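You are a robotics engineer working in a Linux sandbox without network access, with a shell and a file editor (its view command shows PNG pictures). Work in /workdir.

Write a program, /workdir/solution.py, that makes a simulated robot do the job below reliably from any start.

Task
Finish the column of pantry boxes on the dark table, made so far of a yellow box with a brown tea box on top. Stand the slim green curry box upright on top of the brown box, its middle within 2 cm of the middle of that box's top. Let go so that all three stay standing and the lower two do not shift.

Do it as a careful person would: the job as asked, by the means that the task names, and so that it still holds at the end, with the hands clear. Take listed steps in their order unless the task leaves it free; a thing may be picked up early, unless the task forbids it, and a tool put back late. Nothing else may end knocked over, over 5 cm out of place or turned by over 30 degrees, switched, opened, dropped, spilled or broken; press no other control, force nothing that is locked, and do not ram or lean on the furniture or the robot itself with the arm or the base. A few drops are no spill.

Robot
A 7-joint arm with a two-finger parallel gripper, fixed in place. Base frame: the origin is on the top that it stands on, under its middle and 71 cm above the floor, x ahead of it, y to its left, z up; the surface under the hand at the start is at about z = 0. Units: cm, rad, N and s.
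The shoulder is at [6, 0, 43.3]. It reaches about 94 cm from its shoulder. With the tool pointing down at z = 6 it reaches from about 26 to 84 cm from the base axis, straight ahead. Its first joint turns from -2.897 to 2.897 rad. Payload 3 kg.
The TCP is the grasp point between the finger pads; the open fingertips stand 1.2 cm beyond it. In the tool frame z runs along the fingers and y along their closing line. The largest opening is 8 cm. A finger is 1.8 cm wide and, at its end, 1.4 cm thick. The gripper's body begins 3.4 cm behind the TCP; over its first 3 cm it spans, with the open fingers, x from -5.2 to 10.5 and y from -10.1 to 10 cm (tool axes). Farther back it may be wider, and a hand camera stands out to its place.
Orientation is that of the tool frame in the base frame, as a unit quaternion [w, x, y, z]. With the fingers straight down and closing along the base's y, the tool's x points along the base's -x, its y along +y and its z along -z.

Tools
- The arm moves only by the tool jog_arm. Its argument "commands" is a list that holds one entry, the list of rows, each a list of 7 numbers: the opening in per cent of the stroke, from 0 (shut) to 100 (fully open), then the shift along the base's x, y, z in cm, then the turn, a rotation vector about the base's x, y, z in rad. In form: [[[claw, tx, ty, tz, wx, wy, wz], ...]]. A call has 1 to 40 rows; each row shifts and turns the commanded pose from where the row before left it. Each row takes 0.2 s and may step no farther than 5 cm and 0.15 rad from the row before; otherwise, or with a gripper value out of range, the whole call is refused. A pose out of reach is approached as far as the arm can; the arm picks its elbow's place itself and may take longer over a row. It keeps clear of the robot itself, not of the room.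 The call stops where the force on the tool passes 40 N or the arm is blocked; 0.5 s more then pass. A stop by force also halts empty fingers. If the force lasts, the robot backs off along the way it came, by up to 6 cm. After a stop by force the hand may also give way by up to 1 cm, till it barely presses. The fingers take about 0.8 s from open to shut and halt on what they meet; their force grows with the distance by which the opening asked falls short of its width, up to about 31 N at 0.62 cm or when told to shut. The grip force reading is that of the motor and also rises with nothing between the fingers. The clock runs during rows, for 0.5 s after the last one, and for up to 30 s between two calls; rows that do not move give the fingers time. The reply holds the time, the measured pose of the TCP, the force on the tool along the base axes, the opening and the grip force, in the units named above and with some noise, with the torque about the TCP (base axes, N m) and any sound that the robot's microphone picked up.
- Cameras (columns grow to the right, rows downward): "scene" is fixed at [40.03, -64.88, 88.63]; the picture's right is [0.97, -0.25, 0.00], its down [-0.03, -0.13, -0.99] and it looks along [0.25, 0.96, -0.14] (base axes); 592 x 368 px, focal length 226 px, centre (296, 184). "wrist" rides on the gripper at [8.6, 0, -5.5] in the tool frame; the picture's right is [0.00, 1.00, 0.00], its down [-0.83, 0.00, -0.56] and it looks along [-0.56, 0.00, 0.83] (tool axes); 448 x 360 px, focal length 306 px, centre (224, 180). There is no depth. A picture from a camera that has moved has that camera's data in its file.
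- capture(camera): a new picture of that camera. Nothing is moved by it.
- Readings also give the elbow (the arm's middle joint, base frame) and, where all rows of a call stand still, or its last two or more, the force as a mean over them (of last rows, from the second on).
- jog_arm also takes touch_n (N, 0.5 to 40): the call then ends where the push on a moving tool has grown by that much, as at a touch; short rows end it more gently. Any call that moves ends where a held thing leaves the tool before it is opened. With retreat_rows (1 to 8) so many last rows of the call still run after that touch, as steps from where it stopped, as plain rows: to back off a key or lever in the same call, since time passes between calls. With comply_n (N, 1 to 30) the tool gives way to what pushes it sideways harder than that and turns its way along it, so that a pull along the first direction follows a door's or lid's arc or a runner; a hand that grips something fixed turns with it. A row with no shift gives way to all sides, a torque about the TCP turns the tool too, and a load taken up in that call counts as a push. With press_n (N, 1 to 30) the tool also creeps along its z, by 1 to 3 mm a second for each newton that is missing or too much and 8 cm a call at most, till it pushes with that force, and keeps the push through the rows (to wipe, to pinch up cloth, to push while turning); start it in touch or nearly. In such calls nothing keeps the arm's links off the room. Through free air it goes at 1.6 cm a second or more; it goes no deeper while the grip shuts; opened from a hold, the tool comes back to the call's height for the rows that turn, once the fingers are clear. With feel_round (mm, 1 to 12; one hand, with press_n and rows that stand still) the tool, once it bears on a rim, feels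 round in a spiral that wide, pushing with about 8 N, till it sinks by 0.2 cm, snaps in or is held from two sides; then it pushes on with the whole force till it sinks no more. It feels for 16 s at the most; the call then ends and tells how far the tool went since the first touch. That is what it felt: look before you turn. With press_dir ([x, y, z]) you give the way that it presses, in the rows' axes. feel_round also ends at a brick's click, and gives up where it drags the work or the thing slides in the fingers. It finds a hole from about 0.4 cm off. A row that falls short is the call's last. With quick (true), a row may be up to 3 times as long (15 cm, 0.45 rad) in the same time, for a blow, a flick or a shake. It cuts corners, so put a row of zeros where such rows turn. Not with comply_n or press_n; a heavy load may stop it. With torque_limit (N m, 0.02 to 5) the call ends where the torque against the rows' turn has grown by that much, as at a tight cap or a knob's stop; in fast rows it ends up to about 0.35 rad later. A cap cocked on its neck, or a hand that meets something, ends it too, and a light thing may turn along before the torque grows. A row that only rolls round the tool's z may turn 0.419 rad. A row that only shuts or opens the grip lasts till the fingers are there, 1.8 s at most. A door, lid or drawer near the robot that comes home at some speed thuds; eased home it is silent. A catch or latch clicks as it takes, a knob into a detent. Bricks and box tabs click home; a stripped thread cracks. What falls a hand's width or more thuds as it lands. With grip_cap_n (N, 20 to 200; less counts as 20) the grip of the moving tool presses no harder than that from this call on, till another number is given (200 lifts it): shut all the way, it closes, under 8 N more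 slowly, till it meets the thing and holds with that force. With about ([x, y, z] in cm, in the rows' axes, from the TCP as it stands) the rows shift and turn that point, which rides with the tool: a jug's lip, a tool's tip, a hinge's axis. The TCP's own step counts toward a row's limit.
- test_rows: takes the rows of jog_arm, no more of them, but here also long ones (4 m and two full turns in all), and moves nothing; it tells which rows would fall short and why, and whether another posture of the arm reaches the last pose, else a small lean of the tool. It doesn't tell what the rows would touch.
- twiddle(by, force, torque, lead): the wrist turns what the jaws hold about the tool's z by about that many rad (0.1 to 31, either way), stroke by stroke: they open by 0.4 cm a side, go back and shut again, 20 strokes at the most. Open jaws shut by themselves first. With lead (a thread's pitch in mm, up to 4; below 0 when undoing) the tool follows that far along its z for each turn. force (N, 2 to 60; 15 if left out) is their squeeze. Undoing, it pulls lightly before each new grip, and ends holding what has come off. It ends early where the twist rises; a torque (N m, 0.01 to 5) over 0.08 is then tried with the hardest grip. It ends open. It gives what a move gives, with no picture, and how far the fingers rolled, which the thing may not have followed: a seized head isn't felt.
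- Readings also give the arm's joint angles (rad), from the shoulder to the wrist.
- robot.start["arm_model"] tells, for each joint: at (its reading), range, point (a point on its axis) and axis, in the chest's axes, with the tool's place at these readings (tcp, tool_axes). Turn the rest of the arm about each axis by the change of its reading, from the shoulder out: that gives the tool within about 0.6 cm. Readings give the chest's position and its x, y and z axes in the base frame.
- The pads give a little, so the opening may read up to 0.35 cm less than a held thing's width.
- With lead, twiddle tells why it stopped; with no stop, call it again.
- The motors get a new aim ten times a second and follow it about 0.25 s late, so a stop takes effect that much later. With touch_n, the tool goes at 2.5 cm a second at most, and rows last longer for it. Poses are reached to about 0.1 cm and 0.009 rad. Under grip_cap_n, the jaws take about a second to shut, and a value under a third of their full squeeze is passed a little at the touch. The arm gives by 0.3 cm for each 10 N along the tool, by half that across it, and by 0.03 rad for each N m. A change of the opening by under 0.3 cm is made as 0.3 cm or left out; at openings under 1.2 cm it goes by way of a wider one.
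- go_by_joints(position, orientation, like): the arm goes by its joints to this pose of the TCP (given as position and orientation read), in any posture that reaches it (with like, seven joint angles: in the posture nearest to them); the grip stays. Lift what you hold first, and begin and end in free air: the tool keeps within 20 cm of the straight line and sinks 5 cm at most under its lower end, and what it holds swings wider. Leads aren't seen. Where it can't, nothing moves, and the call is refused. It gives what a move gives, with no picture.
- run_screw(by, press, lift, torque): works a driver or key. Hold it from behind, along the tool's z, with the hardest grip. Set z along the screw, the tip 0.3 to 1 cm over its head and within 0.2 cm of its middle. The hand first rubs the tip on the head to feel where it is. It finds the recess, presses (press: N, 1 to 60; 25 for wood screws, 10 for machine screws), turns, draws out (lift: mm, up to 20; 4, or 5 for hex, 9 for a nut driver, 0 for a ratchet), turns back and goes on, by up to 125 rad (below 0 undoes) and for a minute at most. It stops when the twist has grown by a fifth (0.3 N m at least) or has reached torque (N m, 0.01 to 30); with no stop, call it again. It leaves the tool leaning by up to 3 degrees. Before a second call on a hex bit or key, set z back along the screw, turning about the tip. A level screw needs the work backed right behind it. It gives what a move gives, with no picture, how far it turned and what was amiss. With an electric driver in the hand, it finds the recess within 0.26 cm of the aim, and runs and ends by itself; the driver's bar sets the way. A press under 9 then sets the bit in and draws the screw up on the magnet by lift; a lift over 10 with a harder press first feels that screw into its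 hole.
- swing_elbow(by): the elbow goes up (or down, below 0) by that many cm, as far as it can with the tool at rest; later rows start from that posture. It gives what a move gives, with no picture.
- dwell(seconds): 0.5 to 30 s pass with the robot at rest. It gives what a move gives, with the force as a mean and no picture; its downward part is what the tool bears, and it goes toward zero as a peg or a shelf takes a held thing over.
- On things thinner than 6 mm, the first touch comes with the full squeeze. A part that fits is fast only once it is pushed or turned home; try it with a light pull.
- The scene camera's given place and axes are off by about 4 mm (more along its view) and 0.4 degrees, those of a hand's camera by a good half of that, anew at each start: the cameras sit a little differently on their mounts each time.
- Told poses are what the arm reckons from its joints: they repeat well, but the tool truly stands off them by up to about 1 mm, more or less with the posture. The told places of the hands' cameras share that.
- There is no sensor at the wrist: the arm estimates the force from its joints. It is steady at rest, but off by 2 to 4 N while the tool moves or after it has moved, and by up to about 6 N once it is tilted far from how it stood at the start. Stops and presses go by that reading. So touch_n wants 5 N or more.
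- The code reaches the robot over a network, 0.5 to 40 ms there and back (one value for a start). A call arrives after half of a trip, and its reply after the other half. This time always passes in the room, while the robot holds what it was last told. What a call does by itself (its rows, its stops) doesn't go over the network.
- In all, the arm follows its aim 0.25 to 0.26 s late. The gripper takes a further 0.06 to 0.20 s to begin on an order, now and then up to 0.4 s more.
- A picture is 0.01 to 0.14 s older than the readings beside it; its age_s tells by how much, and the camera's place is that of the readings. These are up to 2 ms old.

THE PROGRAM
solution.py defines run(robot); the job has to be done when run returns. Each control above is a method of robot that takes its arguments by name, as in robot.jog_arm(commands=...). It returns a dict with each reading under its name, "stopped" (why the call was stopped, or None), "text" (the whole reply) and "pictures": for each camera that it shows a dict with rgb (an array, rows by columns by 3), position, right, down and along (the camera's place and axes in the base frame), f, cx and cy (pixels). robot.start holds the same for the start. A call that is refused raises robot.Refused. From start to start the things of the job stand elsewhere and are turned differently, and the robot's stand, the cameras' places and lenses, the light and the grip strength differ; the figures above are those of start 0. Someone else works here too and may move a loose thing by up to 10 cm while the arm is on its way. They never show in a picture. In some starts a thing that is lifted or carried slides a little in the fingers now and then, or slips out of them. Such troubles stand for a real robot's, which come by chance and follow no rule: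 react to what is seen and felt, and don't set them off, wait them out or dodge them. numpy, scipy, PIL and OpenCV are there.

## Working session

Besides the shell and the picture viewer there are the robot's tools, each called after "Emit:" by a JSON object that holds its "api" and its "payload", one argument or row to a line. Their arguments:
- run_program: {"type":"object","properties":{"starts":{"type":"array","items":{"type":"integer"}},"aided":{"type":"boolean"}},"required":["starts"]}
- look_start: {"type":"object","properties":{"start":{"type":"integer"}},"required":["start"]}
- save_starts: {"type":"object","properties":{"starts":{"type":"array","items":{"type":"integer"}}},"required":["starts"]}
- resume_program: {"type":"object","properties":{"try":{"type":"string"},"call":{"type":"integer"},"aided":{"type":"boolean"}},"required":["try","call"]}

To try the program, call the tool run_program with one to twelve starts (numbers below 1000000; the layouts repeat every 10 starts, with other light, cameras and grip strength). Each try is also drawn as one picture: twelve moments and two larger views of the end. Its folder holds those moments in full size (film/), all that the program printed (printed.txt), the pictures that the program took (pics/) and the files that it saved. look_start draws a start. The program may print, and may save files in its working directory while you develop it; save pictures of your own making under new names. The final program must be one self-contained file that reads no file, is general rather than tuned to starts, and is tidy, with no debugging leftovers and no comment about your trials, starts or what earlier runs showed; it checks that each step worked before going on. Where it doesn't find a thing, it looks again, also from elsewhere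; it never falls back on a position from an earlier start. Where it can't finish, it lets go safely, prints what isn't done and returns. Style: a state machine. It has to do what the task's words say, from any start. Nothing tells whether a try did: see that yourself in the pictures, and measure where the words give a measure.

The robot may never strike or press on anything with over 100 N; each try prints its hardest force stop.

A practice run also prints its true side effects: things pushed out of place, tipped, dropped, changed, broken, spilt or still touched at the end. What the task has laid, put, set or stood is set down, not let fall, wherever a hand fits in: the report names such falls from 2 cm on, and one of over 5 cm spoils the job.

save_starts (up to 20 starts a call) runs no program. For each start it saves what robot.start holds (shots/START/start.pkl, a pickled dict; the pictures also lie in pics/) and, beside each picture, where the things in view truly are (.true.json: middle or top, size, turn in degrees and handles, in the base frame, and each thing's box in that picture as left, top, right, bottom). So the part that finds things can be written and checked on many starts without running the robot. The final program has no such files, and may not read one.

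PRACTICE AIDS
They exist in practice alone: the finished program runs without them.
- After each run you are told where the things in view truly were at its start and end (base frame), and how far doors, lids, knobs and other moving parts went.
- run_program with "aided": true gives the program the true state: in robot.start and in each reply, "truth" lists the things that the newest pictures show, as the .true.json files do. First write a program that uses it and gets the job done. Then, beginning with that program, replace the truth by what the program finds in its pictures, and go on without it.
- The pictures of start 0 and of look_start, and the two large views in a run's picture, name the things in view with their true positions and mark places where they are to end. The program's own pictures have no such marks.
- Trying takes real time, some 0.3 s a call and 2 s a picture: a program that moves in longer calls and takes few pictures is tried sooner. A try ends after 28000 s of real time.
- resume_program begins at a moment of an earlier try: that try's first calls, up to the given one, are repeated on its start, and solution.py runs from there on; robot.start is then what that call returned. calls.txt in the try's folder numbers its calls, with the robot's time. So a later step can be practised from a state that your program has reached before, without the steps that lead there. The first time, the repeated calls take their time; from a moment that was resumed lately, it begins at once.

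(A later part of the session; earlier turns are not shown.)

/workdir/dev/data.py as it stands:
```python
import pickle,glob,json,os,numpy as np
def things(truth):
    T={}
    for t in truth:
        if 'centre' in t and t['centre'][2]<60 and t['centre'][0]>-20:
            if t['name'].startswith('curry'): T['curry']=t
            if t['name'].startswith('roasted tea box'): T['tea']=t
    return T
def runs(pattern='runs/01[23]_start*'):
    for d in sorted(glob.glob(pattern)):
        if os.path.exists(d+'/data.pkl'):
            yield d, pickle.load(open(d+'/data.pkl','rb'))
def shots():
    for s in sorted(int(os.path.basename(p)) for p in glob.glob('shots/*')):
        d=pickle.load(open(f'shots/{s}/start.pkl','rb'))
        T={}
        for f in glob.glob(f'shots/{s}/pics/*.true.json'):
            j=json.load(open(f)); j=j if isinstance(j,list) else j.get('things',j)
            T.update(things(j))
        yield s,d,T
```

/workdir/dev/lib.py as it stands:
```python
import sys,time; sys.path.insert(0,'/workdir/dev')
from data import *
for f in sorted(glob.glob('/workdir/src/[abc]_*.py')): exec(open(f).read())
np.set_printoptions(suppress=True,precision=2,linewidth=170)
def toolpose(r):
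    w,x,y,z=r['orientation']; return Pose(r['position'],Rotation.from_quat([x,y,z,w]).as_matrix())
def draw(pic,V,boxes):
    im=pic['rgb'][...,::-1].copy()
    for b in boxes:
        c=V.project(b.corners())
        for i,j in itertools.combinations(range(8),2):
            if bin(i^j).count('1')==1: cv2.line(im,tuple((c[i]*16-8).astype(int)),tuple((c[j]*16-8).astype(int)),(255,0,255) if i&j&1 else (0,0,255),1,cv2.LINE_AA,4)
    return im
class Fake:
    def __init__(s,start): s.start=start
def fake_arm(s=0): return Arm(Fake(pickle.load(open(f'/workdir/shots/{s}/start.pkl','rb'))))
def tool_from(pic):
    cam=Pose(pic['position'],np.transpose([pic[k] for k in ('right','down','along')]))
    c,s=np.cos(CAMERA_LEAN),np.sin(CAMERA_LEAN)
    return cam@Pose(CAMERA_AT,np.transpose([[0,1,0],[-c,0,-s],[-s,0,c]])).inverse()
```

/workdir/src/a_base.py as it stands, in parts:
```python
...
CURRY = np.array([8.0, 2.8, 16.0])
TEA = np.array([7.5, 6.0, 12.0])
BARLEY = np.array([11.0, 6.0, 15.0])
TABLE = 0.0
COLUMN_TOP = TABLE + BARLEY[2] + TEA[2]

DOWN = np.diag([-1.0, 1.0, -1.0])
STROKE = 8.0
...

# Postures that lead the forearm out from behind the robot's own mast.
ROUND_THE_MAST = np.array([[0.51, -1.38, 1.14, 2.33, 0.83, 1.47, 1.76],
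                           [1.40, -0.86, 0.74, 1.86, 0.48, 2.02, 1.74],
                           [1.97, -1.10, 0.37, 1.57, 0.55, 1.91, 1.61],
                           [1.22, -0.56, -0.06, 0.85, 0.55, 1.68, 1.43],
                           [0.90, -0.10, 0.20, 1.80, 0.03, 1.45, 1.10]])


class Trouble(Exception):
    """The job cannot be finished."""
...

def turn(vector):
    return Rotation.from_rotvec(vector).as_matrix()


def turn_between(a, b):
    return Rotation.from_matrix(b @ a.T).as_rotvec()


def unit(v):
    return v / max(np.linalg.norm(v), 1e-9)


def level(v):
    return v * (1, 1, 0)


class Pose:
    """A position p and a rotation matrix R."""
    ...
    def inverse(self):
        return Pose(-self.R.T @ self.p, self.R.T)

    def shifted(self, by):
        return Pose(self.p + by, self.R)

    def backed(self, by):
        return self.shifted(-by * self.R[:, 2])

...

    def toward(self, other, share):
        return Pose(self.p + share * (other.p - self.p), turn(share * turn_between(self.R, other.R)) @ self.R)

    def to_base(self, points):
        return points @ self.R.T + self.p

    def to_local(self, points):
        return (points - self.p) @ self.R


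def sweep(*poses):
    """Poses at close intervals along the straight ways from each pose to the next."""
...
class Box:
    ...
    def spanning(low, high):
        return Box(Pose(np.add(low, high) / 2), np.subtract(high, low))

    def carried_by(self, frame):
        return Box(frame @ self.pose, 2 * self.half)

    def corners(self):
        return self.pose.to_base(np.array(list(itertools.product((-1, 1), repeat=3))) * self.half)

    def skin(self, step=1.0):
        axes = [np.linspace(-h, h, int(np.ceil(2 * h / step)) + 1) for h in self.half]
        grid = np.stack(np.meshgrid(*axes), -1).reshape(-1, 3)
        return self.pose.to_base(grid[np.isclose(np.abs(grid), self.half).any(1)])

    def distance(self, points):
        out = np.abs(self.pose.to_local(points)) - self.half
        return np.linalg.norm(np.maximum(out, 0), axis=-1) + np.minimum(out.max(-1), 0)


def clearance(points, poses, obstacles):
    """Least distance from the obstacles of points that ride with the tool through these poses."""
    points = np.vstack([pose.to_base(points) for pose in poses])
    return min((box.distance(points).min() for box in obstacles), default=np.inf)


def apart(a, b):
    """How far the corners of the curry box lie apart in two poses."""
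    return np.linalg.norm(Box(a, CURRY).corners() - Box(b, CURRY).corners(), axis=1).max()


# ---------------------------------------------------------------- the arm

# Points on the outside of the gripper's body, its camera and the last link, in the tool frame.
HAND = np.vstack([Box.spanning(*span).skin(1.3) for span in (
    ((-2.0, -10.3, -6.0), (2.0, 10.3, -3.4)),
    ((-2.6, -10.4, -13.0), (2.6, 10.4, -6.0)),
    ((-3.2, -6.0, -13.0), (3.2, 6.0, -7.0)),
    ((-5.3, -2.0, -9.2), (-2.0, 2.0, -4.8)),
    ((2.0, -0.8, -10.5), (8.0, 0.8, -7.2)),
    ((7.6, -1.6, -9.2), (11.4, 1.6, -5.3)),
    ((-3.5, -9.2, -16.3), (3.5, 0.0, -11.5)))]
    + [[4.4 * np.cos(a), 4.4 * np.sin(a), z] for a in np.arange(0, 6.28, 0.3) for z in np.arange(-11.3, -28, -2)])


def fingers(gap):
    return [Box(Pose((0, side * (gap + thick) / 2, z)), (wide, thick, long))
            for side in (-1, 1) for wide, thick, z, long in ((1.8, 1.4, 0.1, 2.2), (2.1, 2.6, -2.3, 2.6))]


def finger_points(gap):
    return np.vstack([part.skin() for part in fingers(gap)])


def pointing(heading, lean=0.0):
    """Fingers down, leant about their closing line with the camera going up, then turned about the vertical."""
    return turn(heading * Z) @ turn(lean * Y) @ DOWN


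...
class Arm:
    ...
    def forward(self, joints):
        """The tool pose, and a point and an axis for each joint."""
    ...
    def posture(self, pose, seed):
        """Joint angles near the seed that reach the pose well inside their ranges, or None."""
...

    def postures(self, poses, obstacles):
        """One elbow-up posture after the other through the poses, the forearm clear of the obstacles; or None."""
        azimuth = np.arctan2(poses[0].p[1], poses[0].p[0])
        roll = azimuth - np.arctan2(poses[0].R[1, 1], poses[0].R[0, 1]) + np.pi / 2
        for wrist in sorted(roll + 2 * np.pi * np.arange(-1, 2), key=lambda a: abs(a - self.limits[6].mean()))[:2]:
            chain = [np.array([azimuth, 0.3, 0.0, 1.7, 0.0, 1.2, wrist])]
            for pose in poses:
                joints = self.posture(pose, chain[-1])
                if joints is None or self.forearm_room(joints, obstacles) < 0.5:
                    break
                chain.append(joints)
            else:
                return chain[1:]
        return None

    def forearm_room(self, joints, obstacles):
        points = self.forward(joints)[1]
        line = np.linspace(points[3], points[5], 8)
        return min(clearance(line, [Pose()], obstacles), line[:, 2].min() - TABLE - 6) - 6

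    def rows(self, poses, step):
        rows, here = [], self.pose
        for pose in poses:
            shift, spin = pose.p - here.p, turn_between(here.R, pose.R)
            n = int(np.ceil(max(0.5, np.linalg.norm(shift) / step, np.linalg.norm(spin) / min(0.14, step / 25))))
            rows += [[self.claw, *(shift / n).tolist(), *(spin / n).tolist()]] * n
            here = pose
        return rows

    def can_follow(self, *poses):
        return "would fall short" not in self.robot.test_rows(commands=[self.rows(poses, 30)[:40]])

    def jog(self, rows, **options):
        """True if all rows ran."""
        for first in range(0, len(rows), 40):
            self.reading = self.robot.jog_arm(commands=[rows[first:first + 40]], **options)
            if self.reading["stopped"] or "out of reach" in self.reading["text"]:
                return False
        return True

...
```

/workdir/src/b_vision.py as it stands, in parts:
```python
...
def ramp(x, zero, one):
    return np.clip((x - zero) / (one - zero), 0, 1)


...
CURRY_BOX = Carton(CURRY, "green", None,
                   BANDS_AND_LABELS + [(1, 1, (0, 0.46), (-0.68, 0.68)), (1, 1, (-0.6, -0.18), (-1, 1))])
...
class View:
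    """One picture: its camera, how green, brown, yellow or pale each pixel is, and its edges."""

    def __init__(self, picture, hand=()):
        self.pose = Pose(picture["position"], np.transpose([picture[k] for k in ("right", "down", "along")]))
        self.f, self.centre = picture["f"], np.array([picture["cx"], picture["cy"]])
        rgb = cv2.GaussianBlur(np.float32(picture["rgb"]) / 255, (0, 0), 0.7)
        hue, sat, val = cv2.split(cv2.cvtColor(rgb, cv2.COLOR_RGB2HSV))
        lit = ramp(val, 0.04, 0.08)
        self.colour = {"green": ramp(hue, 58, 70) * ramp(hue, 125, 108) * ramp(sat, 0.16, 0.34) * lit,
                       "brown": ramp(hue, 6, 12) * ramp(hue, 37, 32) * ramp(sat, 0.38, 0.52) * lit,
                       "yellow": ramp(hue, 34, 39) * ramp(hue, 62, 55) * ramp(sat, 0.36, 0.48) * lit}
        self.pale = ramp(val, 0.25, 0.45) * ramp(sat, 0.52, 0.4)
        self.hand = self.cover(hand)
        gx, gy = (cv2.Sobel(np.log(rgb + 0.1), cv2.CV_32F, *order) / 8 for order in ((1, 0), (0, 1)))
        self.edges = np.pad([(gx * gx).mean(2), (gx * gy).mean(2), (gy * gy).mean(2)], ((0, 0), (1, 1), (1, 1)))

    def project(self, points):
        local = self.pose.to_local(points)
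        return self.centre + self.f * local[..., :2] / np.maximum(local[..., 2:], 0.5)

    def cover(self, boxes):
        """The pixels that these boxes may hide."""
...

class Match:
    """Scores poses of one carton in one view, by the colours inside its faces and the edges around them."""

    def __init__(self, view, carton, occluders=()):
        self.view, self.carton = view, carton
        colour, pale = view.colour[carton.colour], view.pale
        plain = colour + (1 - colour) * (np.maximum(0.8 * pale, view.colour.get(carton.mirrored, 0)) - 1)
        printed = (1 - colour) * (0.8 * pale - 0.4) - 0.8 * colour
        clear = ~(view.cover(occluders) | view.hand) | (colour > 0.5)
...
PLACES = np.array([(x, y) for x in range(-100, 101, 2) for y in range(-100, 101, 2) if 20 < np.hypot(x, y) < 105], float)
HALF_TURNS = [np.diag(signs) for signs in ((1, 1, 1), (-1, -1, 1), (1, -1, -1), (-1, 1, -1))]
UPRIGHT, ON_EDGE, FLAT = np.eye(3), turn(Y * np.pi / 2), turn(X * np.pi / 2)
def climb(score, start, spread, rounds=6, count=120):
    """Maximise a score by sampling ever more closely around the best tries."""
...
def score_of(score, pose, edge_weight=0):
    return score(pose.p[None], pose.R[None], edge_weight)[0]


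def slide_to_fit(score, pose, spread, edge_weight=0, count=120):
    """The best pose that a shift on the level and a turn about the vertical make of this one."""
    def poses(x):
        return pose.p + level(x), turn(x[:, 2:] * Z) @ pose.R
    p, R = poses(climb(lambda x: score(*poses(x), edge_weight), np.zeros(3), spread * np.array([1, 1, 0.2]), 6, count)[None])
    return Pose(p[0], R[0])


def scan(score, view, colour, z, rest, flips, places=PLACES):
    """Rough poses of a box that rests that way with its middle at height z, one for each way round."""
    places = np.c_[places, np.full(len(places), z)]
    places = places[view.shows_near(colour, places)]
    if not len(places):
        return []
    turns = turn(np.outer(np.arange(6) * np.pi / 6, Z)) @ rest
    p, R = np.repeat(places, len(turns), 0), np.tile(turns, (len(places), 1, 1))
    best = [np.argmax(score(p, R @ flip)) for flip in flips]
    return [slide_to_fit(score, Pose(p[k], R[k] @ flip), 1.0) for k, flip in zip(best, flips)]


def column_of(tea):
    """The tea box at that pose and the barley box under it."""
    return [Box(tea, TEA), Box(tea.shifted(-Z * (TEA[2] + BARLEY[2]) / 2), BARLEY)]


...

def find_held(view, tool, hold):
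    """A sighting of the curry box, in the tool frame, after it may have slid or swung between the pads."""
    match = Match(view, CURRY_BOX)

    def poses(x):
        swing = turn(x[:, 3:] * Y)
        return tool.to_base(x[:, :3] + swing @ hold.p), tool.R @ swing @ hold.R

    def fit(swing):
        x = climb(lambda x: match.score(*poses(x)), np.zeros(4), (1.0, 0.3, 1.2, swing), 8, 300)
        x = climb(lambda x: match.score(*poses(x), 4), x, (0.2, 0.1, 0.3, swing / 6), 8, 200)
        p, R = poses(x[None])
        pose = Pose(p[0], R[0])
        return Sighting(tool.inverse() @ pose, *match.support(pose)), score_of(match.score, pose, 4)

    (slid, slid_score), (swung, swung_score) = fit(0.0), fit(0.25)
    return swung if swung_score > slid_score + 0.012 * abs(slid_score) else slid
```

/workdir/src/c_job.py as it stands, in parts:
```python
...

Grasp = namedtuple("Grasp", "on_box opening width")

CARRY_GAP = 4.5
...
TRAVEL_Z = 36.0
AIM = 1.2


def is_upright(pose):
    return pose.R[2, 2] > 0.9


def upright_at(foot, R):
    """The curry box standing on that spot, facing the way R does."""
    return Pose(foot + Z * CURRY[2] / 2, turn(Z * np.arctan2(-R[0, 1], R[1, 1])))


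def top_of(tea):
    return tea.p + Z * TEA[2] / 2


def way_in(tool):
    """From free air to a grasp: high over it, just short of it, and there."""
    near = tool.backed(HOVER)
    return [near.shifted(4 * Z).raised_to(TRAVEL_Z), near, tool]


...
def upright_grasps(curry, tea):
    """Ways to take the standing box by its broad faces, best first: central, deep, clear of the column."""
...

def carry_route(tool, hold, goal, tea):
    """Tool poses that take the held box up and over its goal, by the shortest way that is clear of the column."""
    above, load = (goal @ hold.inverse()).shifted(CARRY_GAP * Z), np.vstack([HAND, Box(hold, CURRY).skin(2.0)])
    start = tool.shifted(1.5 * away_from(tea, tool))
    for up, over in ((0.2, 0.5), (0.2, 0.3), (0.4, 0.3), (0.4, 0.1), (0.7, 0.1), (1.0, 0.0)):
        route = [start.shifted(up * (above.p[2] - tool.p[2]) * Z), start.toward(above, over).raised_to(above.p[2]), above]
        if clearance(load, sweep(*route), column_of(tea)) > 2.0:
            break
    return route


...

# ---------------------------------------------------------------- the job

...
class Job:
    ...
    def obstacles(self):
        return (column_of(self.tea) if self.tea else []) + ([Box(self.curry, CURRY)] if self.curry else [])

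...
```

```bash
cd /workdir && cp -r src src_v1 && python - <<'E'
s=open('src/a_base.py').read()
s=s.replace('''def turn(vector):
    return Rotation.from_rotvec(vector).as_matrix()
''','''def turn(vector):
    return Rotation.from_rotvec(vector).as_matrix()
''')
s=s.replace('''    def toward(self, other, share):''','''    def turned(self, spin, about):
        return Pose(about + turn(spin) @ (self.p - about), turn(spin) @ self.R)

    def toward(self, other, share):''')
s=s.replace('''    return np.linalg.norm(Box(a, CURRY).corners() - Box(b, CURRY).corners(), axis=1).max()
''','''    return np.linalg.norm(Box(a, CURRY).corners() - Box(b, CURRY).corners(), axis=1).max()


def lowest(curry):
    return Box(curry, CURRY).corners()[:, 2].min()


def resting_axes(curry):
    """Axes on the curry box, z through its uppermost face and x along that face; and its size along them."""
    up = np.argmax(np.abs(curry.R[2]))
    across, along = sorted((k for k in range(3) if k != up), key=lambda k: CURRY[k])
    x, z = np.eye(3)[along], np.eye(3)[up] * np.sign(curry.R[2, up])
    return Pose(R=np.c_[x, np.cross(z, x), z]), CURRY[[along, across, up]]


def at_rest(curry):
    """The nearest pose in which the curry box has a face on the table."""
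    axes, size = resting_axes(curry)
    x = curry.R @ axes.R[:, 0]
    return Pose(level(curry.p) + Z * (TABLE + size[2] / 2), turn(Z * np.arctan2(x[1], x[0])) @ axes.R.T)


def layer(height):
    """Everything up to that height over the table."""
    return Box.spanning((-300, -300, -100), (300, 300, TABLE + height))
''')
s=s.replace('''

def fingers(gap):''','''
# Balls round the elbow and forearm: how far back from the wrist, how far out along its hinge, and radius.
FOREARM = np.array([(38, 0, 9.0), (30, 0, 6.5), (23, 0, 6.2), (17, 4.5, 5.0), (12, 7, 4.5), (6, 8.5, 4.5),
                    (0, 8, 5.2), (0, 4, 5.2), (0, -0.5, 5.2)])


def fingers(gap):''')
a=s.index('    def postures(self'); b=s.index('    def rows(self')
s=s[:a]+'''    def postures(self, poses, obstacles):
        """Chains of elbow-up postures through the poses, with the forearm clear of the obstacles."""
        if any(np.linalg.norm(pose.backed(21).p - self.points[0]) > 79 for pose in poses):
            return
        azimuth = np.arctan2(poses[0].p[1], poses[0].p[0])
        roll = azimuth - np.arctan2(poses[0].R[1, 1], poses[0].R[0, 1]) + np.pi / 2
        rolls = sorted(roll + 2 * np.pi * np.arange(-1, 2), key=lambda a: abs(a - self.limits[6].mean()))[:2]
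        for swivel, wrist in itertools.product((0.0, -0.9, 0.9), rolls):
            chain = [np.array([azimuth - 0.8 * swivel, 0.4, swivel, 1.7, 0.0, 1.2, wrist])]
            for pose in poses:
                joints = self.posture(pose, chain[-1])
                if joints is None or self.forearm_room(joints, obstacles) < 1.5:
                    break
                chain.append(joints)
            else:
                yield chain[1:]

    def forearm_room(self, joints, obstacles):
        tool, points, axes = self.forward(joints)
        balls = np.vstack([points[5] - FOREARM[:, :1] * axes[4] + FOREARM[:, 1:2] * axes[5],
                           (points[5] + tool.backed(21).p) / 2])
        return min((box.distance(balls) - np.r_[FOREARM[:, 2], 5.2]).min() for box in [layer(DISHES), *obstacles])

    def swing_room(self, start, end, load, obstacles):
        """Least distance from the obstacles of the forearm and of points on the tool, from one posture to another."""
        way = np.linspace(start, end, int(4 + np.abs(end - start).max() / 0.15))
        return min(clearance(load, [self.forward(joints)[0] for joints in way], obstacles),
                   *(self.forearm_room(joints, obstacles) for joints in way))

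'''+s[b:]
a=s.index('    def can_follow'); b=s.index('    def jog(self')
s=s[:a]+s[b:]
s=s.replace('''COLUMN_TOP = TABLE + BARLEY[2] + TEA[2]
''','''COLUMN_TOP = TABLE + BARLEY[2] + TEA[2]
DISHES = 6.0    # height allowed for small things on the table
''')
open('src/a_base.py','w').write(s)

s=open('src/b_vision.py').read()
s=s.replace('''        self.edges = np.pad([(gx * gx).mean(2), (gx * gy).mean(2), (gy * gy).mean(2)], ((0, 0), (1, 1), (1, 1)))
''','''        self.edges = np.pad([(gx * gx).mean(2), (gx * gy).mean(2), (gy * gy).mean(2)], ((0, 0), (1, 1), (1, 1)))
        dark_and_plain = (val < 0.45) & (sat < 0.45) & ((gx * gx + gy * gy).mean(2) < 0.06 ** 2)
        self.bare = (cv2.erode(np.uint8(dark_and_plain), np.ones((3, 3))) > 0) & ~self.hand
''')
s=s.replace('''"""One picture: its camera, how green, brown, yellow or pale each pixel is, and its edges."""''','''"""One picture: its camera, how green, brown, yellow or pale each pixel is, its edges and the bare table."""''')
s=s.replace('''class Match:''','''class Clutter:
    """Tells where other things may be: wherever no view looks through to the bare table or the curry box."""

    def __init__(self, views, curry):
        self.views = [(view, np.pad(view.bare | view.cover([Box(curry, CURRY)]), 1)) for view in views]

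    def hides(self, points):
        hidden = np.ones(len(points), bool)
        for view, free in self.views:
            u, v = np.clip(view.project(points) + 1, 0, np.array(free.shape[::-1]) - 1).astype(int).T
            hidden &= ~free[v, u]
        return hidden

    def risk(self, points):
        """A measure of how likely the points are to meet something; low ones count most."""
        height = points[:, 2] - TABLE
        return self.hides(points) @ (np.exp(-height / 2.5) + 0.015 * ramp(height, 32, 20))


class Match:''')
s=s.replace('''def scan(score''','''def tilt_to_fit(score, pose, spread, edge_weight=0):
    """The best pose that any small shift and turn make of this one."""
    def poses(x):
        return pose.p + x[:, :3], turn(x[:, 3:]) @ pose.R
    spreads = spread * np.array([1, 1, 1, 0.15, 0.15, 0.15])
    p, R = poses(climb(lambda x: score(*poses(x), edge_weight), np.zeros(6), spreads, 10, 240)[None])
    return Pose(p[0], R[0])


def scan(score''')
s=s.replace('''def find_held(''','''def find_fallen(views, tea, rough):
    """The pose of the fallen curry box, which may lie aslant on something, from several views."""
    matches = [Match(view, CURRY_BOX, column_of(tea)) for view in views]

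    def score(p, R, edge_weight=0):
        return sum(match.score(p, R, edge_weight) for match in matches)

    poses = [tilt_to_fit(score, Pose(rough.p, rough.R @ flip), 1.5) for flip in HALF_TURNS]
    pose = tilt_to_fit(score, max(poses, key=lambda pose: score_of(score, pose)), 0.4, 4)
    return slide_to_fit(score, at_rest(pose), 0.2, 4) if apart(pose, at_rest(pose)) < 0.8 else pose


def find_held(''')
open('src/b_vision.py','w').write(s)
E
python - <<'E'
exec(open('/workdir/dev/lib.py').read())
ims=[]
for d,i in (('023_start211',6),('023_start220',6),('030_start36',-1),('023_start216',10),('022_start24',0),('022_start209',0)):
    P=pickle.load(open(f'/workdir/runs/{d}/pics.pkl','rb')); pic=P[i]['pictures']['wrist']; tool=tool_from(pic)
    V=View(pic,[f.carried_by(tool) for f in fingers(8)]); im=pic['rgb'][...,::-1].copy(); im[V.bare,0]=160; ims.append(im)
cv2.imwrite('/workdir/pics/tmp.png',np.vstack([np.hstack(ims[:3]),np.hstack(ims[3:])]))
E
```

```text
(no output)
```

View /workdir/pics/tmp.png

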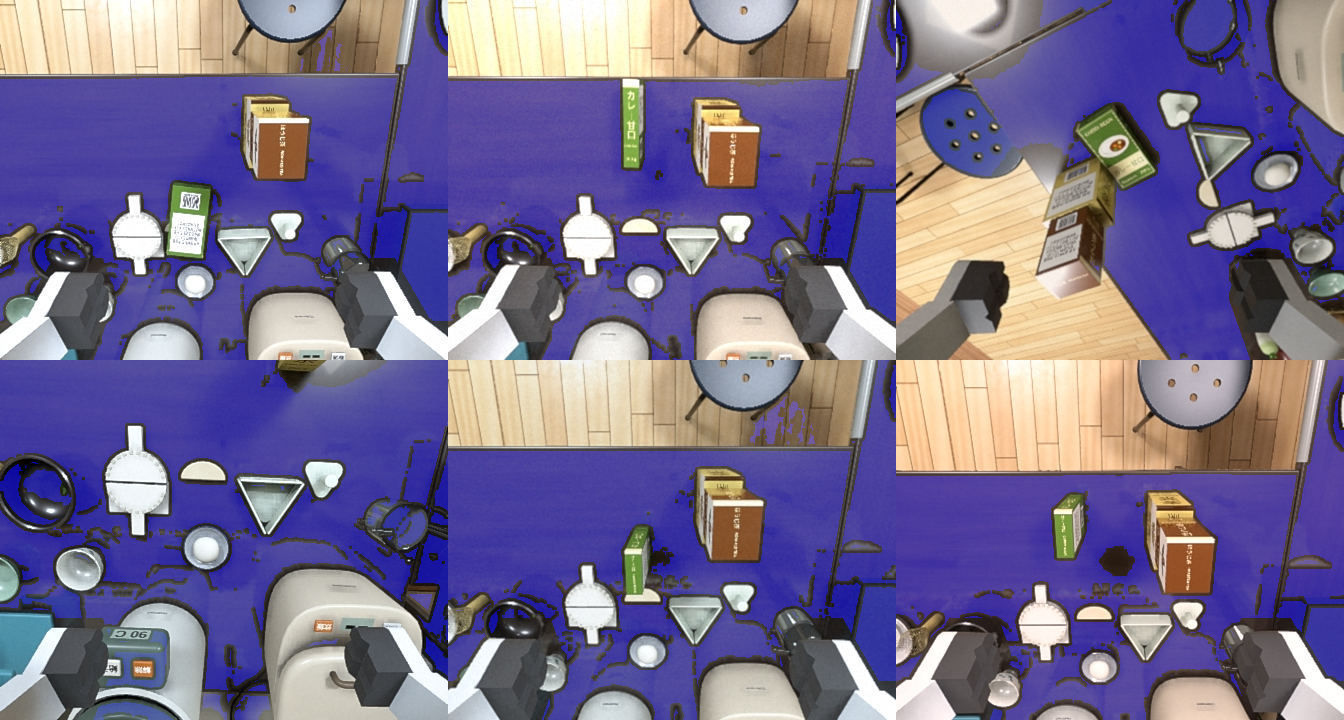

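```bash
cd /workdir && python - <<'E'
exec(open('/workdir/dev/lib.py').read())
ims=[]
def mark(pic):
    V=View(pic); im=pic['rgb'][...,::-1].copy()
    for z in range(0,130,10):
        ring=np.array([(-12+3*np.cos(a),17+3*np.sin(a),z) for a in np.arange(0,6.3,.4)])
        if (V.pose.to_local(ring)[:,2]>3).all(): cv2.polylines(im,[V.project(ring).astype(np.int32)],True,(0,0,255),1)
    return im
for s in (0,4,16,7):
    d=pickle.load(open(f'shots/{s}/start.pkl','rb')); pic=d['pictures']['scene']; V=View(pic); u=float(V.project(np.array([-12,17,50.]))[0])
    ims.append(cv2.getRectSubPix(mark(pic),(200,360),(u,184.))); print(V.pose.p,V.f)
P=pickle.load(open('runs/021_start200/pics.pkl','rb')); ims.append(mark(P[6]['pictures']['wrist']))
cv2.imwrite('pics/tmp.png',np.hstack(ims))
E
```

```text
[ 40.03 -64.88  88.63] 226.4
[ 22.05 -49.9   88.62] 283.9
[ 21.99 -64.88  88.62] 256.1
[39.99 64.94 88.55] 247.7
```

View /workdir/pics/tmp.png

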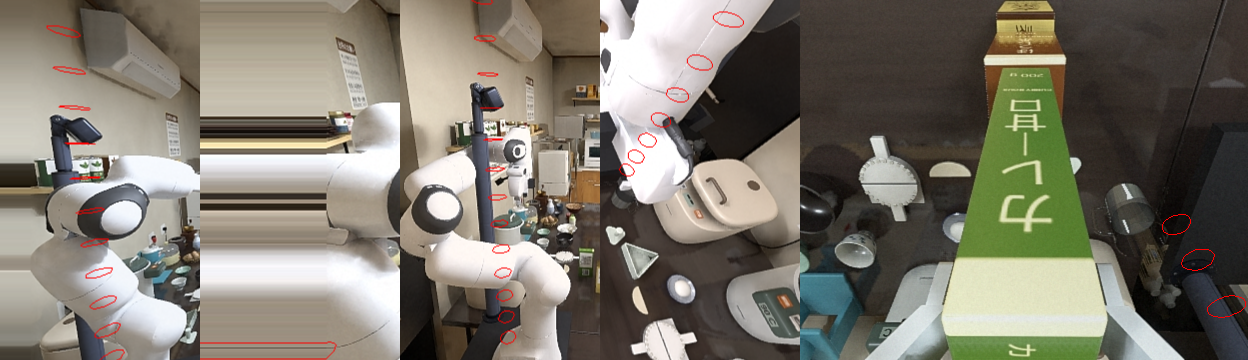

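```bash
cd /workdir && python - <<'E'
exec(open('/workdir/dev/lib.py').read())
from scipy.optimize import least_squares
V0,V16=[View(pickle.load(open(f'shots/{s}/start.pkl','rb'))['pictures']['scene']) for s in (0,16)]
W=View(pickle.load(open('runs/021_start200/pics.pkl','rb'))[6]['pictures']['wrist'])
g=np.array([-12,17,70.])
def res(x):
    p=np.array([x[0],x[1],70]); return np.r_[V0.project(p)[0]-V0.project(g)[0]+16,V16.project(p)[0]-V16.project(g)[0]+11,W.project(x)-(387,271)]
r=least_squares(res,[-12,17,8]); print(r.x,r.fun)
E
```

```text
[-16.17  17.5    9.16] [ 0.15 -0.24  0.02 -0.01]
```

```bash
cd /workdir && python - <<'E'
s=open('src/a_base.py').read()
s=s.replace('''# Postures that lead the forearm out from behind the robot's own mast.
ROUND_THE_MAST = np.array([[0.51, -1.38, 1.14, 2.33, 0.83, 1.47, 1.76],
                           [1.40, -0.86, 0.74, 1.86, 0.48, 2.02, 1.74],
                           [1.97, -1.10, 0.37, 1.57, 0.55, 1.91, 1.61],
                           [1.22, -0.56, -0.06, 0.85, 0.55, 1.68, 1.43],
                           [0.90, -0.10, 0.20, 1.80, 0.03, 1.45, 1.10]])

''','')
s=s.replace('''

def fingers(gap):''','''
# The robot's own mast, and postures that lead the forearm out from behind it.
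MAST = Box.spanning((-19.5, 14, 0), (-13, 21, 110))
ROUND_THE_MAST = np.array([[0.51, -1.38, 1.14, 2.33, 0.83, 1.47, 1.76],
                           [1.40, -0.86, 0.74, 1.86, 0.48, 2.02, 1.74],
                           [1.97, -1.10, 0.37, 1.57, 0.55, 1.91, 1.61],
                           [1.22, -0.56, -0.06, 0.85, 0.55, 1.68, 1.43],
                           [0.90, -0.10, 0.20, 1.80, 0.03, 1.45, 1.10]])


def fingers(gap):''')
s=s.replace('''        return min((box.distance(balls) - np.r_[FOREARM[:, 2], 5.2]).min() for box in [layer(DISHES), *obstacles])''',
'''        radii = np.r_[FOREARM[:, 2], 5.2]
        return min((box.distance(balls) - radii).min() for box in [MAST, layer(DISHES), *obstacles])''')
open('src/a_base.py','w').write(s)
s=open('src/b_vision.py').read()
s=s.replace("(val < 0.45) & (sat < 0.45) &","(val < 0.45) & (sat * val < 0.12) &")
open('src/b_vision.py','w').write(s)

s=open('src/c_job.py').read()
s=s.replace('''Grasp = namedtuple("Grasp", "on_box opening width")
''','''# tip: where the box fills the whole stroke, the fingertip corner that goes in first (tool frame).
Grasp = namedtuple("Grasp", "on_box opening width tip", defaults=[None])
# start: the posture from which the grasp is approached; rise, end: how high a fallen box is lifted,
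# and the posture in which it then hangs over its goal.
Plan = namedtuple("Plan", "grasp goal start rise end", defaults=[None, None])
''')
s=s.replace('''AIM = 1.2
''','''AIM = 1.2
ENTRY = 1.3     # how deep the fingertips go beside a box that lies flat
ROLL = 0.08     # how much the hand is rolled while the first of them goes in
''')
s=s.replace('''def carry_route(''','''def edging(curry, grasp, outside, depth, roll):
    """The tool pose with the leading fingertip that far outside the flat box and below its top, the other raised."""
    tool = curry @ grasp.on_box
    inward, up = -np.sign(grasp.tip[1]) * tool.R[:, 1], curry.R @ resting_axes(curry)[0].R[:, 2]
    rolled = tool.turned(roll * np.cross(inward, up), tool.to_base(grasp.tip))
    return rolled.shifted((ENTRY - depth) * up - outside * inward)


def fallen_grasps(curry, tea, clutter):
    """Ways to take the fallen box from above, each with a cost for how tight it is."""
    axes, (_, width, height) = resting_axes(curry)
    column, own = column_of(tea), [Box(Pose(), CURRY)]
    for heading, lean, along in itertools.product((0, np.pi), np.radians([-45, -30, -15, 0, 15, 30, 45, 60]),
                                                  (-6.5, -3.5, 0, 3.5, 6.5)):
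        R = turn(Z * heading) @ pointing(0, lean)
        if width < STROKE - 1:
            grasps = [Grasp(axes @ Pose((along, 0, height / 2 - depth), R), opening, width)
                      for depth in (2.8, 1.8) for opening in (8.0, 5.5)]
        else:
            corner = np.array([-0.9 * np.sign(lean), 0, 1.2])
            on_box = axes @ Pose((along, 0, height / 2 - ENTRY) - R @ corner, R)
            grasps = [Grasp(on_box, STROKE, width, corner + side * STROKE / 2 * Y) for side in (-1, 1) if lean]
        for grasp in grasps:
            tool = curry @ grasp.on_box
            low = [tool] if grasp.tip is None else [edging(curry, grasp, 0.8, 0.6, ROLL), edging(curry, grasp, -0.6, ENTRY, 0)]
            hand = np.vstack([HAND, finger_points(grasp.opening)])
            if clearance(HAND, [grasp.on_box], own) < 0.55 or clearance(hand, low, [layer(0)]) < 0.4:
                continue
            room = clearance(hand, low + sweep(*way_in(tool)), column)
            pushed = Box(low[-1] @ grasp.on_box.inverse(), CURRY).skin()
            cost = (2.5 * max(0, 2.0 - room) + 0.3 * max(clutter.risk(pose.to_base(hand)) for pose in low)
                    + 3 * (clearance(pushed, [Pose()], column) < -0.2) - 0.2 * grasp.opening
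                    + 0.5 * (axes.inverse() @ grasp.on_box).p[2] - 0.25 * height + abs(lean))
            if room > 0.7:
                yield cost, grasp


def free_spots(tea, clutter):
    """A few places with bare table all round, near the column but with room for the hand, best first."""
    disc = np.array([(r * np.cos(a), r * np.sin(a), 0) for r in (2, 5, 8, 11) for a in np.arange(0, 6.28, 0.3)])
    places = np.c_[PLACES, np.full(len(PLACES), TABLE)]
    places = places[np.abs(np.linalg.norm(level(places - tea.p), axis=1) - 23) < 7]
    costs = np.array([20 * clutter.hides(place + disc).mean() + 0.1 * abs(np.linalg.norm(place) - 62)
                      + 0.1 * np.linalg.norm(level(place - tea.p)) for place in places])
    spots = []
    for k in np.argsort(costs):
        if costs[k] < costs.min() + 3 and all(np.linalg.norm(places[k] - spot) > 5 for _, spot in spots):
            spots.append((costs[k], places[k]))
    return spots[:5]


def table_goals(curry, grasp, standing, spots, tea, clutter):
    """Poses in which to leave the fallen box, best first: standing, or else lying with its top toward the robot."""
    rest = Pose(Z * CURRY[2] / 2) if standing else Pose(Z * at_rest(curry).p[2], at_rest(curry).R)
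    hand, options = np.vstack([HAND, finger_points(grasp.opening)]), []
    for (cost, spot), yaw in itertools.product(spots, np.arange(12) * np.pi / 6):
        goal = Pose(spot, turn(yaw * Z)) @ rest
        tool = goal @ grasp.on_box
        if standing:
            cost += 0.5 * np.linalg.norm(turn_between(curry.R, goal.R))
        else:
            cost += 4 * goal.R[:, 2] @ unit(spot)
        if clearance(hand, [tool], [layer(0)]) > 0.4 and clearance(hand, way_in(tool), column_of(tea)) > 2.5:
            options.append((cost + 0.3 * clutter.risk(tool.to_base(hand)), goal))
    return [goal for _, goal in sorted(options, key=lambda option: option[0])]


def plan_stacking(arm, curry, tea):
    """The best grasp of the standing box with which the arm can take it onto the column."""
    for grasp in upright_grasps(curry, tea):
        tool, hold = curry @ grasp.on_box, grasp.on_box.inverse()
        for R in sorted((tea.R @ flip for flip in HALF_TURNS[:2]), key=lambda R: -R[:, 0] @ curry.R[:, 0]):
            goal = upright_at(top_of(tea), R)
            poses = way_in(tool) + carry_route(tool, hold, goal, tea) + [goal @ grasp.on_box]
            for chain in arm.postures(poses, column_of(tea)):
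                return Plan(grasp, goal, chain[0])
    raise Trouble("the hand cannot get at it")


def plan_righting(arm, curry, tea, clutter):
    """The best way to stand the fallen box up on the table, or else to lay it where that is easier."""
    column, spots, options = column_of(tea), free_spots(tea, clutter), []
    for cost, grasp in fallen_grasps(curry, tea, clutter):
        height, pointing_up = grasp.on_box.p[2], grasp.on_box.R[2, 2]
        options.append((cost + 7 + 0.2 * abs(height), grasp, False))
        if pointing_up < 0.1 and height > (0 if grasp.tip is None else 5):
            options.append((cost + 3 * (1 + pointing_up), grasp, True))
    rises = (DISHES + 4, DISHES + 14, COLUMN_TOP + 8)
    for _, grasp, standing in sorted(options, key=lambda option: option[0]):
        tool = curry @ grasp.on_box
        first = next(arm.postures(way_in(tool) + [tool.shifted(rise * Z) for rise in rises], column), None)
        if not first:
            continue
        load = np.vstack([HAND, Box(grasp.on_box.inverse(), CURRY).skin(2.0)])
        for goal in table_goals(curry, grasp, standing, spots, tea, clutter)[:20]:
            tool = goal @ grasp.on_box
            for last in arm.postures([tool.shifted(rise * Z) for rise in rises[::-1]] + way_in(tool)[::-1], column):
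                for rise, start, end in zip(rises, first[3:], last[2::-1]):
                    if arm.swing_room(start, end, load, column + [layer(DISHES)]) > 2.0:
                        return Plan(grasp, goal, first[0], rise, end)
    raise Trouble("it has fallen where the hand cannot get at it")


def carry_route(''')
open('src/c_job.py','w').write(s)
E
cat > dev/cover.py <<'E'
exec(open('/workdir/dev/lib.py').read())
arm=fake_arm(8); tea=Pose((30,50,21))
class FakeClutter(Clutter):
    def __init__(s): pass
    def hides(s,p): return (p[:,0]>39)|(p[:,1]<12)|((p[:,0]<10)&(p[:,2]<7))|(p[:,0]<-12)
def yaw_of(R): return round(np.degrees(np.arctan2(R[1,2],R[0,2])))
if __name__=='__main__':
    print(free_spots(tea,FakeClutter()))
    for rest,name in ((FLAT,'flat'),(ON_EDGE,'edge')):
      for xy in ((20,64),(30,66.5),(20,44),(22,78)):
        for top in range(-180,180,45):
            R=turn(Z*np.radians(top-yaw_of(rest)))@rest; curry=at_rest(Pose((*xy,0),R))
            if clearance(Box(curry,CURRY).skin(),[Pose()],column_of(tea))<0: continue
            t0=time.time()
            try:
                p=plan_righting(arm,curry,tea,FakeClutter()); g=p.grasp.on_box
                print(name,xy,top,'STAND' if is_upright(p.goal) else f'lay{yaw_of(p.goal.R)}',p.goal.p[:2],'h',g.p[2].round(1),'up',g.R[2,2].round(2),'rise',p.rise,'j3',p.start[2].round(1),f'{time.time()-t0:.0f}s',flush=True)
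            except Trouble as e: print(name,xy,top,'NONE',f'{time.time()-t0:.0f}s',flush=True)
E
timeout 560 python dev/cover.py
```

```text
[(np.float64(2.1800212759351623), array([22., 64.,  0.])), (np.float64(2.581830881233678), array([28., 66.,  0.])), (np.float64(3.2880613017821103), array([24., 70.,  0.])), (np.float64(3.407908440550662), array([28., 34.,  0.])), (np.float64(3.593446927713912), array([22., 36.,  0.]))]
flat (20, 64) -180 STAND [22. 36.] h 5.9 up -0.26 rise 35.0 j3 -0.0 3s
flat (20, 64) -135 STAND [22. 36.] h 6.3 up -0.5 rise 35.0 j3 -0.0 4s
flat (20, 64) -90 lay-120 [22. 64.] h 0.6 up 0.26 rise 10.0 j3 -0.0 3s
flat (20, 64) -45 lay-105 [24. 70.] h -0.6 up -0.26 rise 35.0 j3 -0.6 3s
flat (20, 64) 0 lay-120 [22. 64.] h 0.6 up 0.26 rise 20.0 j3 -0.0 3s
flat (20, 64) 45 STAND [22. 64.] h 5.9 up -0.26 rise 20.0 j3 0.0 6s
flat (20, 64) 90 lay-120 [24. 70.] h -0.6 up -0.26 rise 20.0 j3 -0.0 3s
flat (20, 64) 135 STAND [22. 36.] h 5.9 up -0.26 rise 35.0 j3 -0.0 5s
flat (30, 66.5) -180 STAND [22. 64.] h 6.7 up -0.71 rise 35.0 j3 -0.1 3s
flat (30, 66.5) -135 lay-105 [22. 64.] h 0.6 up 0.26 rise 10.0 j3 0.0 2s
flat (30, 66.5) -90 lay-120 [22. 64.] h 0.6 up 0.26 rise 10.0 j3 -0.0 2s
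flat (30, 66.5) -45 lay-105 [22. 64.] h 0.6 up 0.26 rise 35.0 j3 -0.7 3s
flat (30, 66.5) 0 lay-120 [22. 64.] h 0.6 up 0.26 rise 35.0 j3 -0.8 3s
flat (30, 66.5) 45 lay-105 [24. 70.] h -0.6 up -0.26 rise 20.0 j3 0.0 3s
flat (30, 66.5) 90 lay-120 [24. 70.] h -0.6 up -0.26 rise 20.0 j3 -0.0 2s
flat (30, 66.5) 135 STAND [22. 36.] h 5.9 up -0.26 rise 35.0 j3 -0.0 3s
flat (20, 44) -90 STAND [22. 64.] h 7.1 up -0.87 rise 35.0 j3 -0.8 4s
flat (20, 44) -45 STAND [22. 64.] h 7.1 up -0.87 rise 35.0 j3 0.0 2s
flat (20, 44) 90 lay-120 [22. 64.] h -2.9 up 0.26 rise 35.0 j3 0.0 3s
flat (20, 44) 135 STAND [22. 36.] h 6.3 up -0.5 rise 35.0 j3 -0.0 4s
flat (22, 78) -180 NONE 2s
flat (22, 78) -135 STAND [22. 36.] h 6.3 up -0.5 rise 35.0 j3 -0.1 4s
flat (22, 78) -90 STAND [22. 64.] h 5.9 up -0.26 rise 20.0 j3 0.0 6s
flat (22, 78) -45 STAND [22. 64.] h 6.3 up -0.5 rise 20.0 j3 -0.7 7s
flat (22, 78) 0 NONE 2s
flat (22, 78) 45 lay-105 [22. 64.] h 0.6 up 0.26 rise 20.0 j3 -0.0 3s
flat (22, 78) 90 lay-120 [22. 64.] h 0.6 up 0.26 rise 20.0 j3 0.0 3s
flat (22, 78) 135 lay165 [24. 70.] h 0.2 up 0.5 rise 10.0 j3 0.1 4s
edge (20, 64) -180 STAND [22. 36.] h 6.5 up -0.5 rise 35.0 j3 -0.0 4s
edge (20, 64) -135 STAND [22. 64.] h 6.5 up -0.71 rise 35.0 j3 -0.0 3s
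edge (20, 64) -90 STAND [22. 64.] h 3.5 up 0.0 rise 35.0 j3 0.0 3s
edge (20, 64) -45 lay-105 [22. 64.] h 0.0 up 0.0 rise 20.0 j3 -0.7 4s
edge (20, 64) 0 lay-120 [22. 64.] h 0.0 up 0.0 rise 35.0 j3 0.0 3s
edge (20, 64) 45 STAND [22. 36.] h 3.5 up -0.26 rise 35.0 j3 0.0 5s
edge (20, 64) 90 STAND [22. 36.] h 3.5 up -0.26 rise 35.0 j3 0.0 4s
edge (20, 64) 135 STAND [22. 36.] h 3.5 up -0.26 rise 35.0 j3 -0.0 4s
edge (30, 66.5) -180 STAND [22. 64.] h 6.5 up -0.87 rise 20.0 j3 -0.1 3s
edge (30, 66.5) -135 lay-105 [22. 64.] h 0.0 up 0.0 rise 10.0 j3 -0.8 4s
edge (30, 66.5) -90 lay-120 [22. 64.] h 0.0 up 0.0 rise 20.0 j3 -0.8 4s
edge (30, 66.5) -45 lay-105 [22. 64.] h 0.0 up 0.0 rise 20.0 j3 -0.8 4s
edge (30, 66.5) 0 STAND [28. 66.] h 3.5 up 0.0 rise 35.0 j3 -0.8 4s
edge (30, 66.5) 45 STAND [22. 64.] h 3.5 up 0.0 rise 35.0 j3 0.0 3s
edge (30, 66.5) 90 STAND [22. 64.] h 3.5 up 0.0 rise 35.0 j3 -0.0 3s
edge (30, 66.5) 135 STAND [22. 36.] h 3.5 up -0.26 rise 35.0 j3 -0.0 4s
edge (20, 44) -180 STAND [22. 36.] h 6.5 up -0.5 rise 35.0 j3 0.0 4s
edge (20, 44) -90 STAND [22. 64.] h 6.5 up -0.87 rise 35.0 j3 -0.8 3s
edge (20, 44) -45 STAND [22. 64.] h 6.5 up -0.87 rise 35.0 j3 0.0 3s
edge (20, 44) 0 lay-120 [22. 64.] h -3.5 up 0.0 rise 35.0 j3 0.0 3s
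edge (20, 44) 90 lay-120 [22. 64.] h -3.5 up 0.0 rise 35.0 j3 0.0 3s
edge (20, 44) 135 STAND [22. 64.] h 6.5 up -0.71 rise 35.0 j3 -0.0 3s
edge (22, 78) -180 NONE 3s
edge (22, 78) -135 STAND [22. 64.] h 6.5 up -0.71 rise 10.0 j3 -0.2 3s
edge (22, 78) -90 STAND [22. 64.] h 3.5 up -0.26 rise 20.0 j3 0.0 7s
edge (22, 78) -45 STAND [22. 64.] h 6.5 up -0.5 rise 20.0 j3 -0.7 5s
edge (22, 78) 0 NONE 3s
edge (22, 78) 45 lay-105 [22. 64.] h -3.5 up 0.0 rise 10.0 j3 0.0 3s
edge (22, 78) 90 lay-120 [22. 64.] h -3.5 up 0.0 rise 10.0 j3 0.0 3s
edge (22, 78) 135 lay-105 [22. 64.] h 0.0 up 0.26 rise 10.0 j3 0.0 3s
```

```bash
cd /workdir && python - <<'E'
s=open('src/c_job.py').read()
a=s.index('def free_spots'); b=s.index('def plan_stacking')
c=s.index('def plan_righting'); d=s.index('def carry_route')
stack=s[b:c]
s=s[:a]+s[d:]
s=s.replace('''def fallen_grasps(curry, tea, clutter):''','''def fallen_grasps(curry, tea, clutter):''')
planner=stack+'''class Righting:
    """Plans how to stand the fallen box on the table, or how to lay it where that can be done."""

    RISES = (DISHES + 3, DISHES + 10, DISHES + 18, COLUMN_TOP + 8)

    def __init__(self, arm, tea, clutter):
        self.arm, self.tea, self.clutter, self.column = arm, tea, clutter, column_of(tea)
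        self.spots, self.standable = self.free_spots(), {}

    def free_spots(self):
        """A few places with bare table all round, near the column but with room for the hand; with their costs."""
        disc = np.array([(r * np.cos(a), r * np.sin(a), 0) for r in (2, 5, 8, 11) for a in np.arange(0, 6.28, 0.3)])
        places = np.c_[PLACES, np.full(len(PLACES), TABLE)]
        places = places[np.abs(np.linalg.norm(level(places - self.tea.p), axis=1) - 23) < 7]
        costs = np.array([20 * self.clutter.hides(place + disc).mean() + 0.1 * abs(np.linalg.norm(place) - 62)
                          + 0.1 * np.linalg.norm(level(place - self.tea.p)) for place in places])
        spots = []
        for k in np.argsort(costs):
            if costs[k] < costs.min() + 3 and all(np.linalg.norm(places[k] - spot) > 5 for _, spot in spots):
                spots.append((costs[k] - costs.min(), places[k]))
        return spots[:6]

    def goals(self, curry, grasp, standing):
        """Poses in which the box can be left, with their costs, cheapest first."""
        rest = Pose(Z * CURRY[2] / 2) if standing else Pose(Z * (at_rest(curry).p[2] - TABLE), at_rest(curry).R)
        hand, options = np.vstack([HAND, finger_points(grasp.opening)]), []
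        for (cost, spot), yaw in itertools.product(self.spots, np.arange(12) * np.pi / 6):
            goal = Pose(spot, turn(yaw * Z)) @ rest
            tool = goal @ grasp.on_box
            if clearance(hand, [tool], [layer(0)]) > 0.4 and clearance(hand, way_in(tool), self.column) > 2.5:
                options.append((cost + 0.3 * self.clutter.risk(tool.to_base(hand))
                                + 0.5 * np.linalg.norm(turn_between(curry.R, goal.R)), goal))
        return sorted(options, key=lambda option: option[0])

    def swing(self, grasp, lifted, goal):
        """The lowest clear swing from one of the lifted postures to over the goal: its cost, rise and end."""
        tool, load = goal @ grasp.on_box, np.vstack([HAND, Box(grasp.on_box.inverse(), CURRY).skin(2.0)])
        poses = [tool.shifted(rise * Z) for rise in self.RISES[::-1]] + way_in(tool)[::-1]
        for chain in itertools.islice(self.arm.postures(poses, self.column), 2):
            for rise, start, end in zip(self.RISES, lifted, chain[len(self.RISES) - 1::-1]):
                if self.arm.swing_room(start, end, load, self.column + [layer(DISHES - 2)]) > 2.0:
                    yield 0.12 * rise + 0.4 * np.abs(end - start).max(), rise, end
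                    break

    def can_stand_from(self, curry):
        key = tuple(np.round(np.r_[curry.p, curry.R[:, 2]], 1))
        if key not in self.standable:
            self.standable[key] = self.plan(curry, None) is not None
        return self.standable[key]

    def plan(self, curry, lay_cost):
        """The cheapest plan, or None. Without a cost for laying the box down first, any good plan that stands it."""
        options = []
        for cost, grasp in fallen_grasps(curry, self.tea, self.clutter):
            height, pointing_up = grasp.on_box.p[2], grasp.on_box.R[2, 2]
            if pointing_up < 0.1 and height > (0 if grasp.tip is None else 5):
                options.append((cost + 3 * (1 + pointing_up), grasp, True))
            if lay_cost:
                options.append((cost + lay_cost + 0.2 * abs(height), grasp, False))
        bound, best = np.inf if lay_cost else 10.0, None
        for grasp_cost, grasp, standing in sorted(options, key=lambda option: option[0]):
            if grasp_cost + 3 > bound:
                break
            tool = curry @ grasp.on_box
            poses = way_in(tool) + [tool.shifted(rise * Z) for rise in self.RISES]
            chain = next(self.arm.postures(poses, self.column), None)
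            for goal_cost, goal in self.goals(curry, grasp, standing) if chain else []:
                if grasp_cost + goal_cost + 2.5 > bound:
                    break
                for swing_cost, rise, end in self.swing(grasp, chain[3:], goal):
                    cost = grasp_cost + goal_cost + swing_cost
                    if cost < bound and (standing or self.can_stand_from(goal)):
                        bound, best = cost, Plan(grasp, goal, chain[0], rise, end)
                if best and not lay_cost:
                    return best
        return best


'''
s=s.replace('''# ---------------------------------------------------------------- the job''','''# ---------------------------------------------------------------- planning

'''+planner+'''# ---------------------------------------------------------------- the job''')
open('src/c_job.py','w').write(s)
E
python - <<'E'
s=open('/workdir/dev/cover.py').read()
s=s.replace("print(free_spots(tea,FakeClutter()))","pass").replace("p=plan_righting(arm,curry,tea,FakeClutter()); g","p=Righting(arm,tea,FakeClutter()).plan(curry,7); g").replace("except Trouble","except AttributeError")
s=s.replace("for xy in ((20,64),(30,66.5),(20,44),(22,78)):","for xy in eval(sys.argv[1]):")
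open('/workdir/dev/cover.py','w').write(s)
E
(timeout 500 python dev/cover.py '((20,64),)' > /tmp/c1 & timeout 500 python dev/cover.py '((30,66.5),)' > /tmp/c2; wait); cat /tmp/c1 /tmp/c2
```

```text
flat (20, 64) -180 STAND [22. 64.] h 5.9 up -0.26 rise 16.0 j3 -0.0 13s
flat (20, 64) -135 lay-165 [24. 70.] h 0.6 up 0.26 rise 9.0 j3 0.0 32s
flat (20, 64) -90 lay-150 [24. 70.] h 0.6 up 0.26 rise 9.0 j3 -0.0 35s
flat (20, 64) -45 lay-15 [24. 70.] h -0.6 up -0.26 rise 9.0 j3 -0.6 22s
flat (20, 64) 0 lay0 [24. 70.] h 0.6 up 0.26 rise 9.0 j3 -0.0 24s
flat (20, 64) 45 STAND [22. 64.] h 5.9 up -0.26 rise 16.0 j3 0.0 12s
flat (20, 64) 90 lay120 [22. 64.] h 2.9 up -0.26 rise 9.0 j3 0.0 23s
flat (20, 64) 135 lay135 [22. 64.] h -0.6 up -0.26 rise 9.0 j3 -0.0 11s
edge (20, 64) -180 STAND [22. 64.] h 6.5 up 0.0 rise 16.0 j3 0.0 14s
edge (20, 64) -135 STAND [28. 66.] h 6.5 up -0.71 rise 16.0 j3 -0.0 6s
edge (20, 64) -90 STAND [28. 34.] h 3.5 up 0.0 rise 24.0 j3 0.0 11s
edge (20, 64) -45 lay-45 [24. 70.] h 0.0 up 0.0 rise 9.0 j3 -0.7 23s
edge (20, 64) 0 lay-30 [22. 64.] h 0.0 up 0.0 rise 9.0 j3 0.0 6s
edge (20, 64) 45 STAND [22. 64.] h 6.5 up -0.26 rise 16.0 j3 0.0 14s
edge (20, 64) 90 STAND [22. 64.] h 6.5 up 0.0 rise 16.0 j3 -0.0 12s
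edge (20, 64) 135 STAND [22. 64.] h 6.5 up 0.0 rise 16.0 j3 -0.8 8s
flat (30, 66.5) -180 STAND [22. 36.] h 6.7 up -0.71 rise 9.0 j3 -0.1 10s
flat (30, 66.5) -135 lay-165 [28. 66.] h 0.6 up 0.26 rise 16.0 j3 0.0 15s
flat (30, 66.5) -90 lay-150 [24. 70.] h 0.6 up 0.26 rise 9.0 j3 -0.0 35s
flat (30, 66.5) -45 lay-15 [24. 70.] h 0.6 up 0.26 rise 9.0 j3 -0.7 41s
flat (30, 66.5) 0 lay0 [28. 66.] h 0.6 up 0.26 rise 9.0 j3 -0.8 12s
flat (30, 66.5) 45 lay45 [22. 64.] h -0.6 up -0.26 rise 9.0 j3 0.0 6s
flat (30, 66.5) 90 lay150 [22. 64.] h -0.6 up -0.26 rise 9.0 j3 0.0 35s
flat (30, 66.5) 135 STAND [22. 36.] h 5.9 up -0.26 rise 9.0 j3 -0.0 4s
edge (30, 66.5) -180 STAND [22. 64.] h 6.5 up -0.87 rise 24.0 j3 -0.1 5s
edge (30, 66.5) -135 lay-105 [22. 64.] h 0.0 up 0.0 rise 9.0 j3 -0.8 6s
edge (30, 66.5) -90 lay-90 [24. 70.] h 0.0 up 0.0 rise 16.0 j3 -0.8 12s
edge (30, 66.5) -45 lay-45 [24. 70.] h 0.0 up 0.0 rise 16.0 j3 -0.8 15s
edge (30, 66.5) 0 STAND [22. 36.] h 3.5 up 0.0 rise 9.0 j3 -0.8 14s
edge (30, 66.5) 45 STAND [22. 64.] h 3.5 up 0.0 rise 24.0 j3 0.0 5s
edge (30, 66.5) 90 STAND [22. 36.] h 6.5 up 0.0 rise 9.0 j3 -0.0 17s
edge (30, 66.5) 135 STAND [22. 36.] h 3.5 up -0.26 rise 9.0 j3 -0.0 11s
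```

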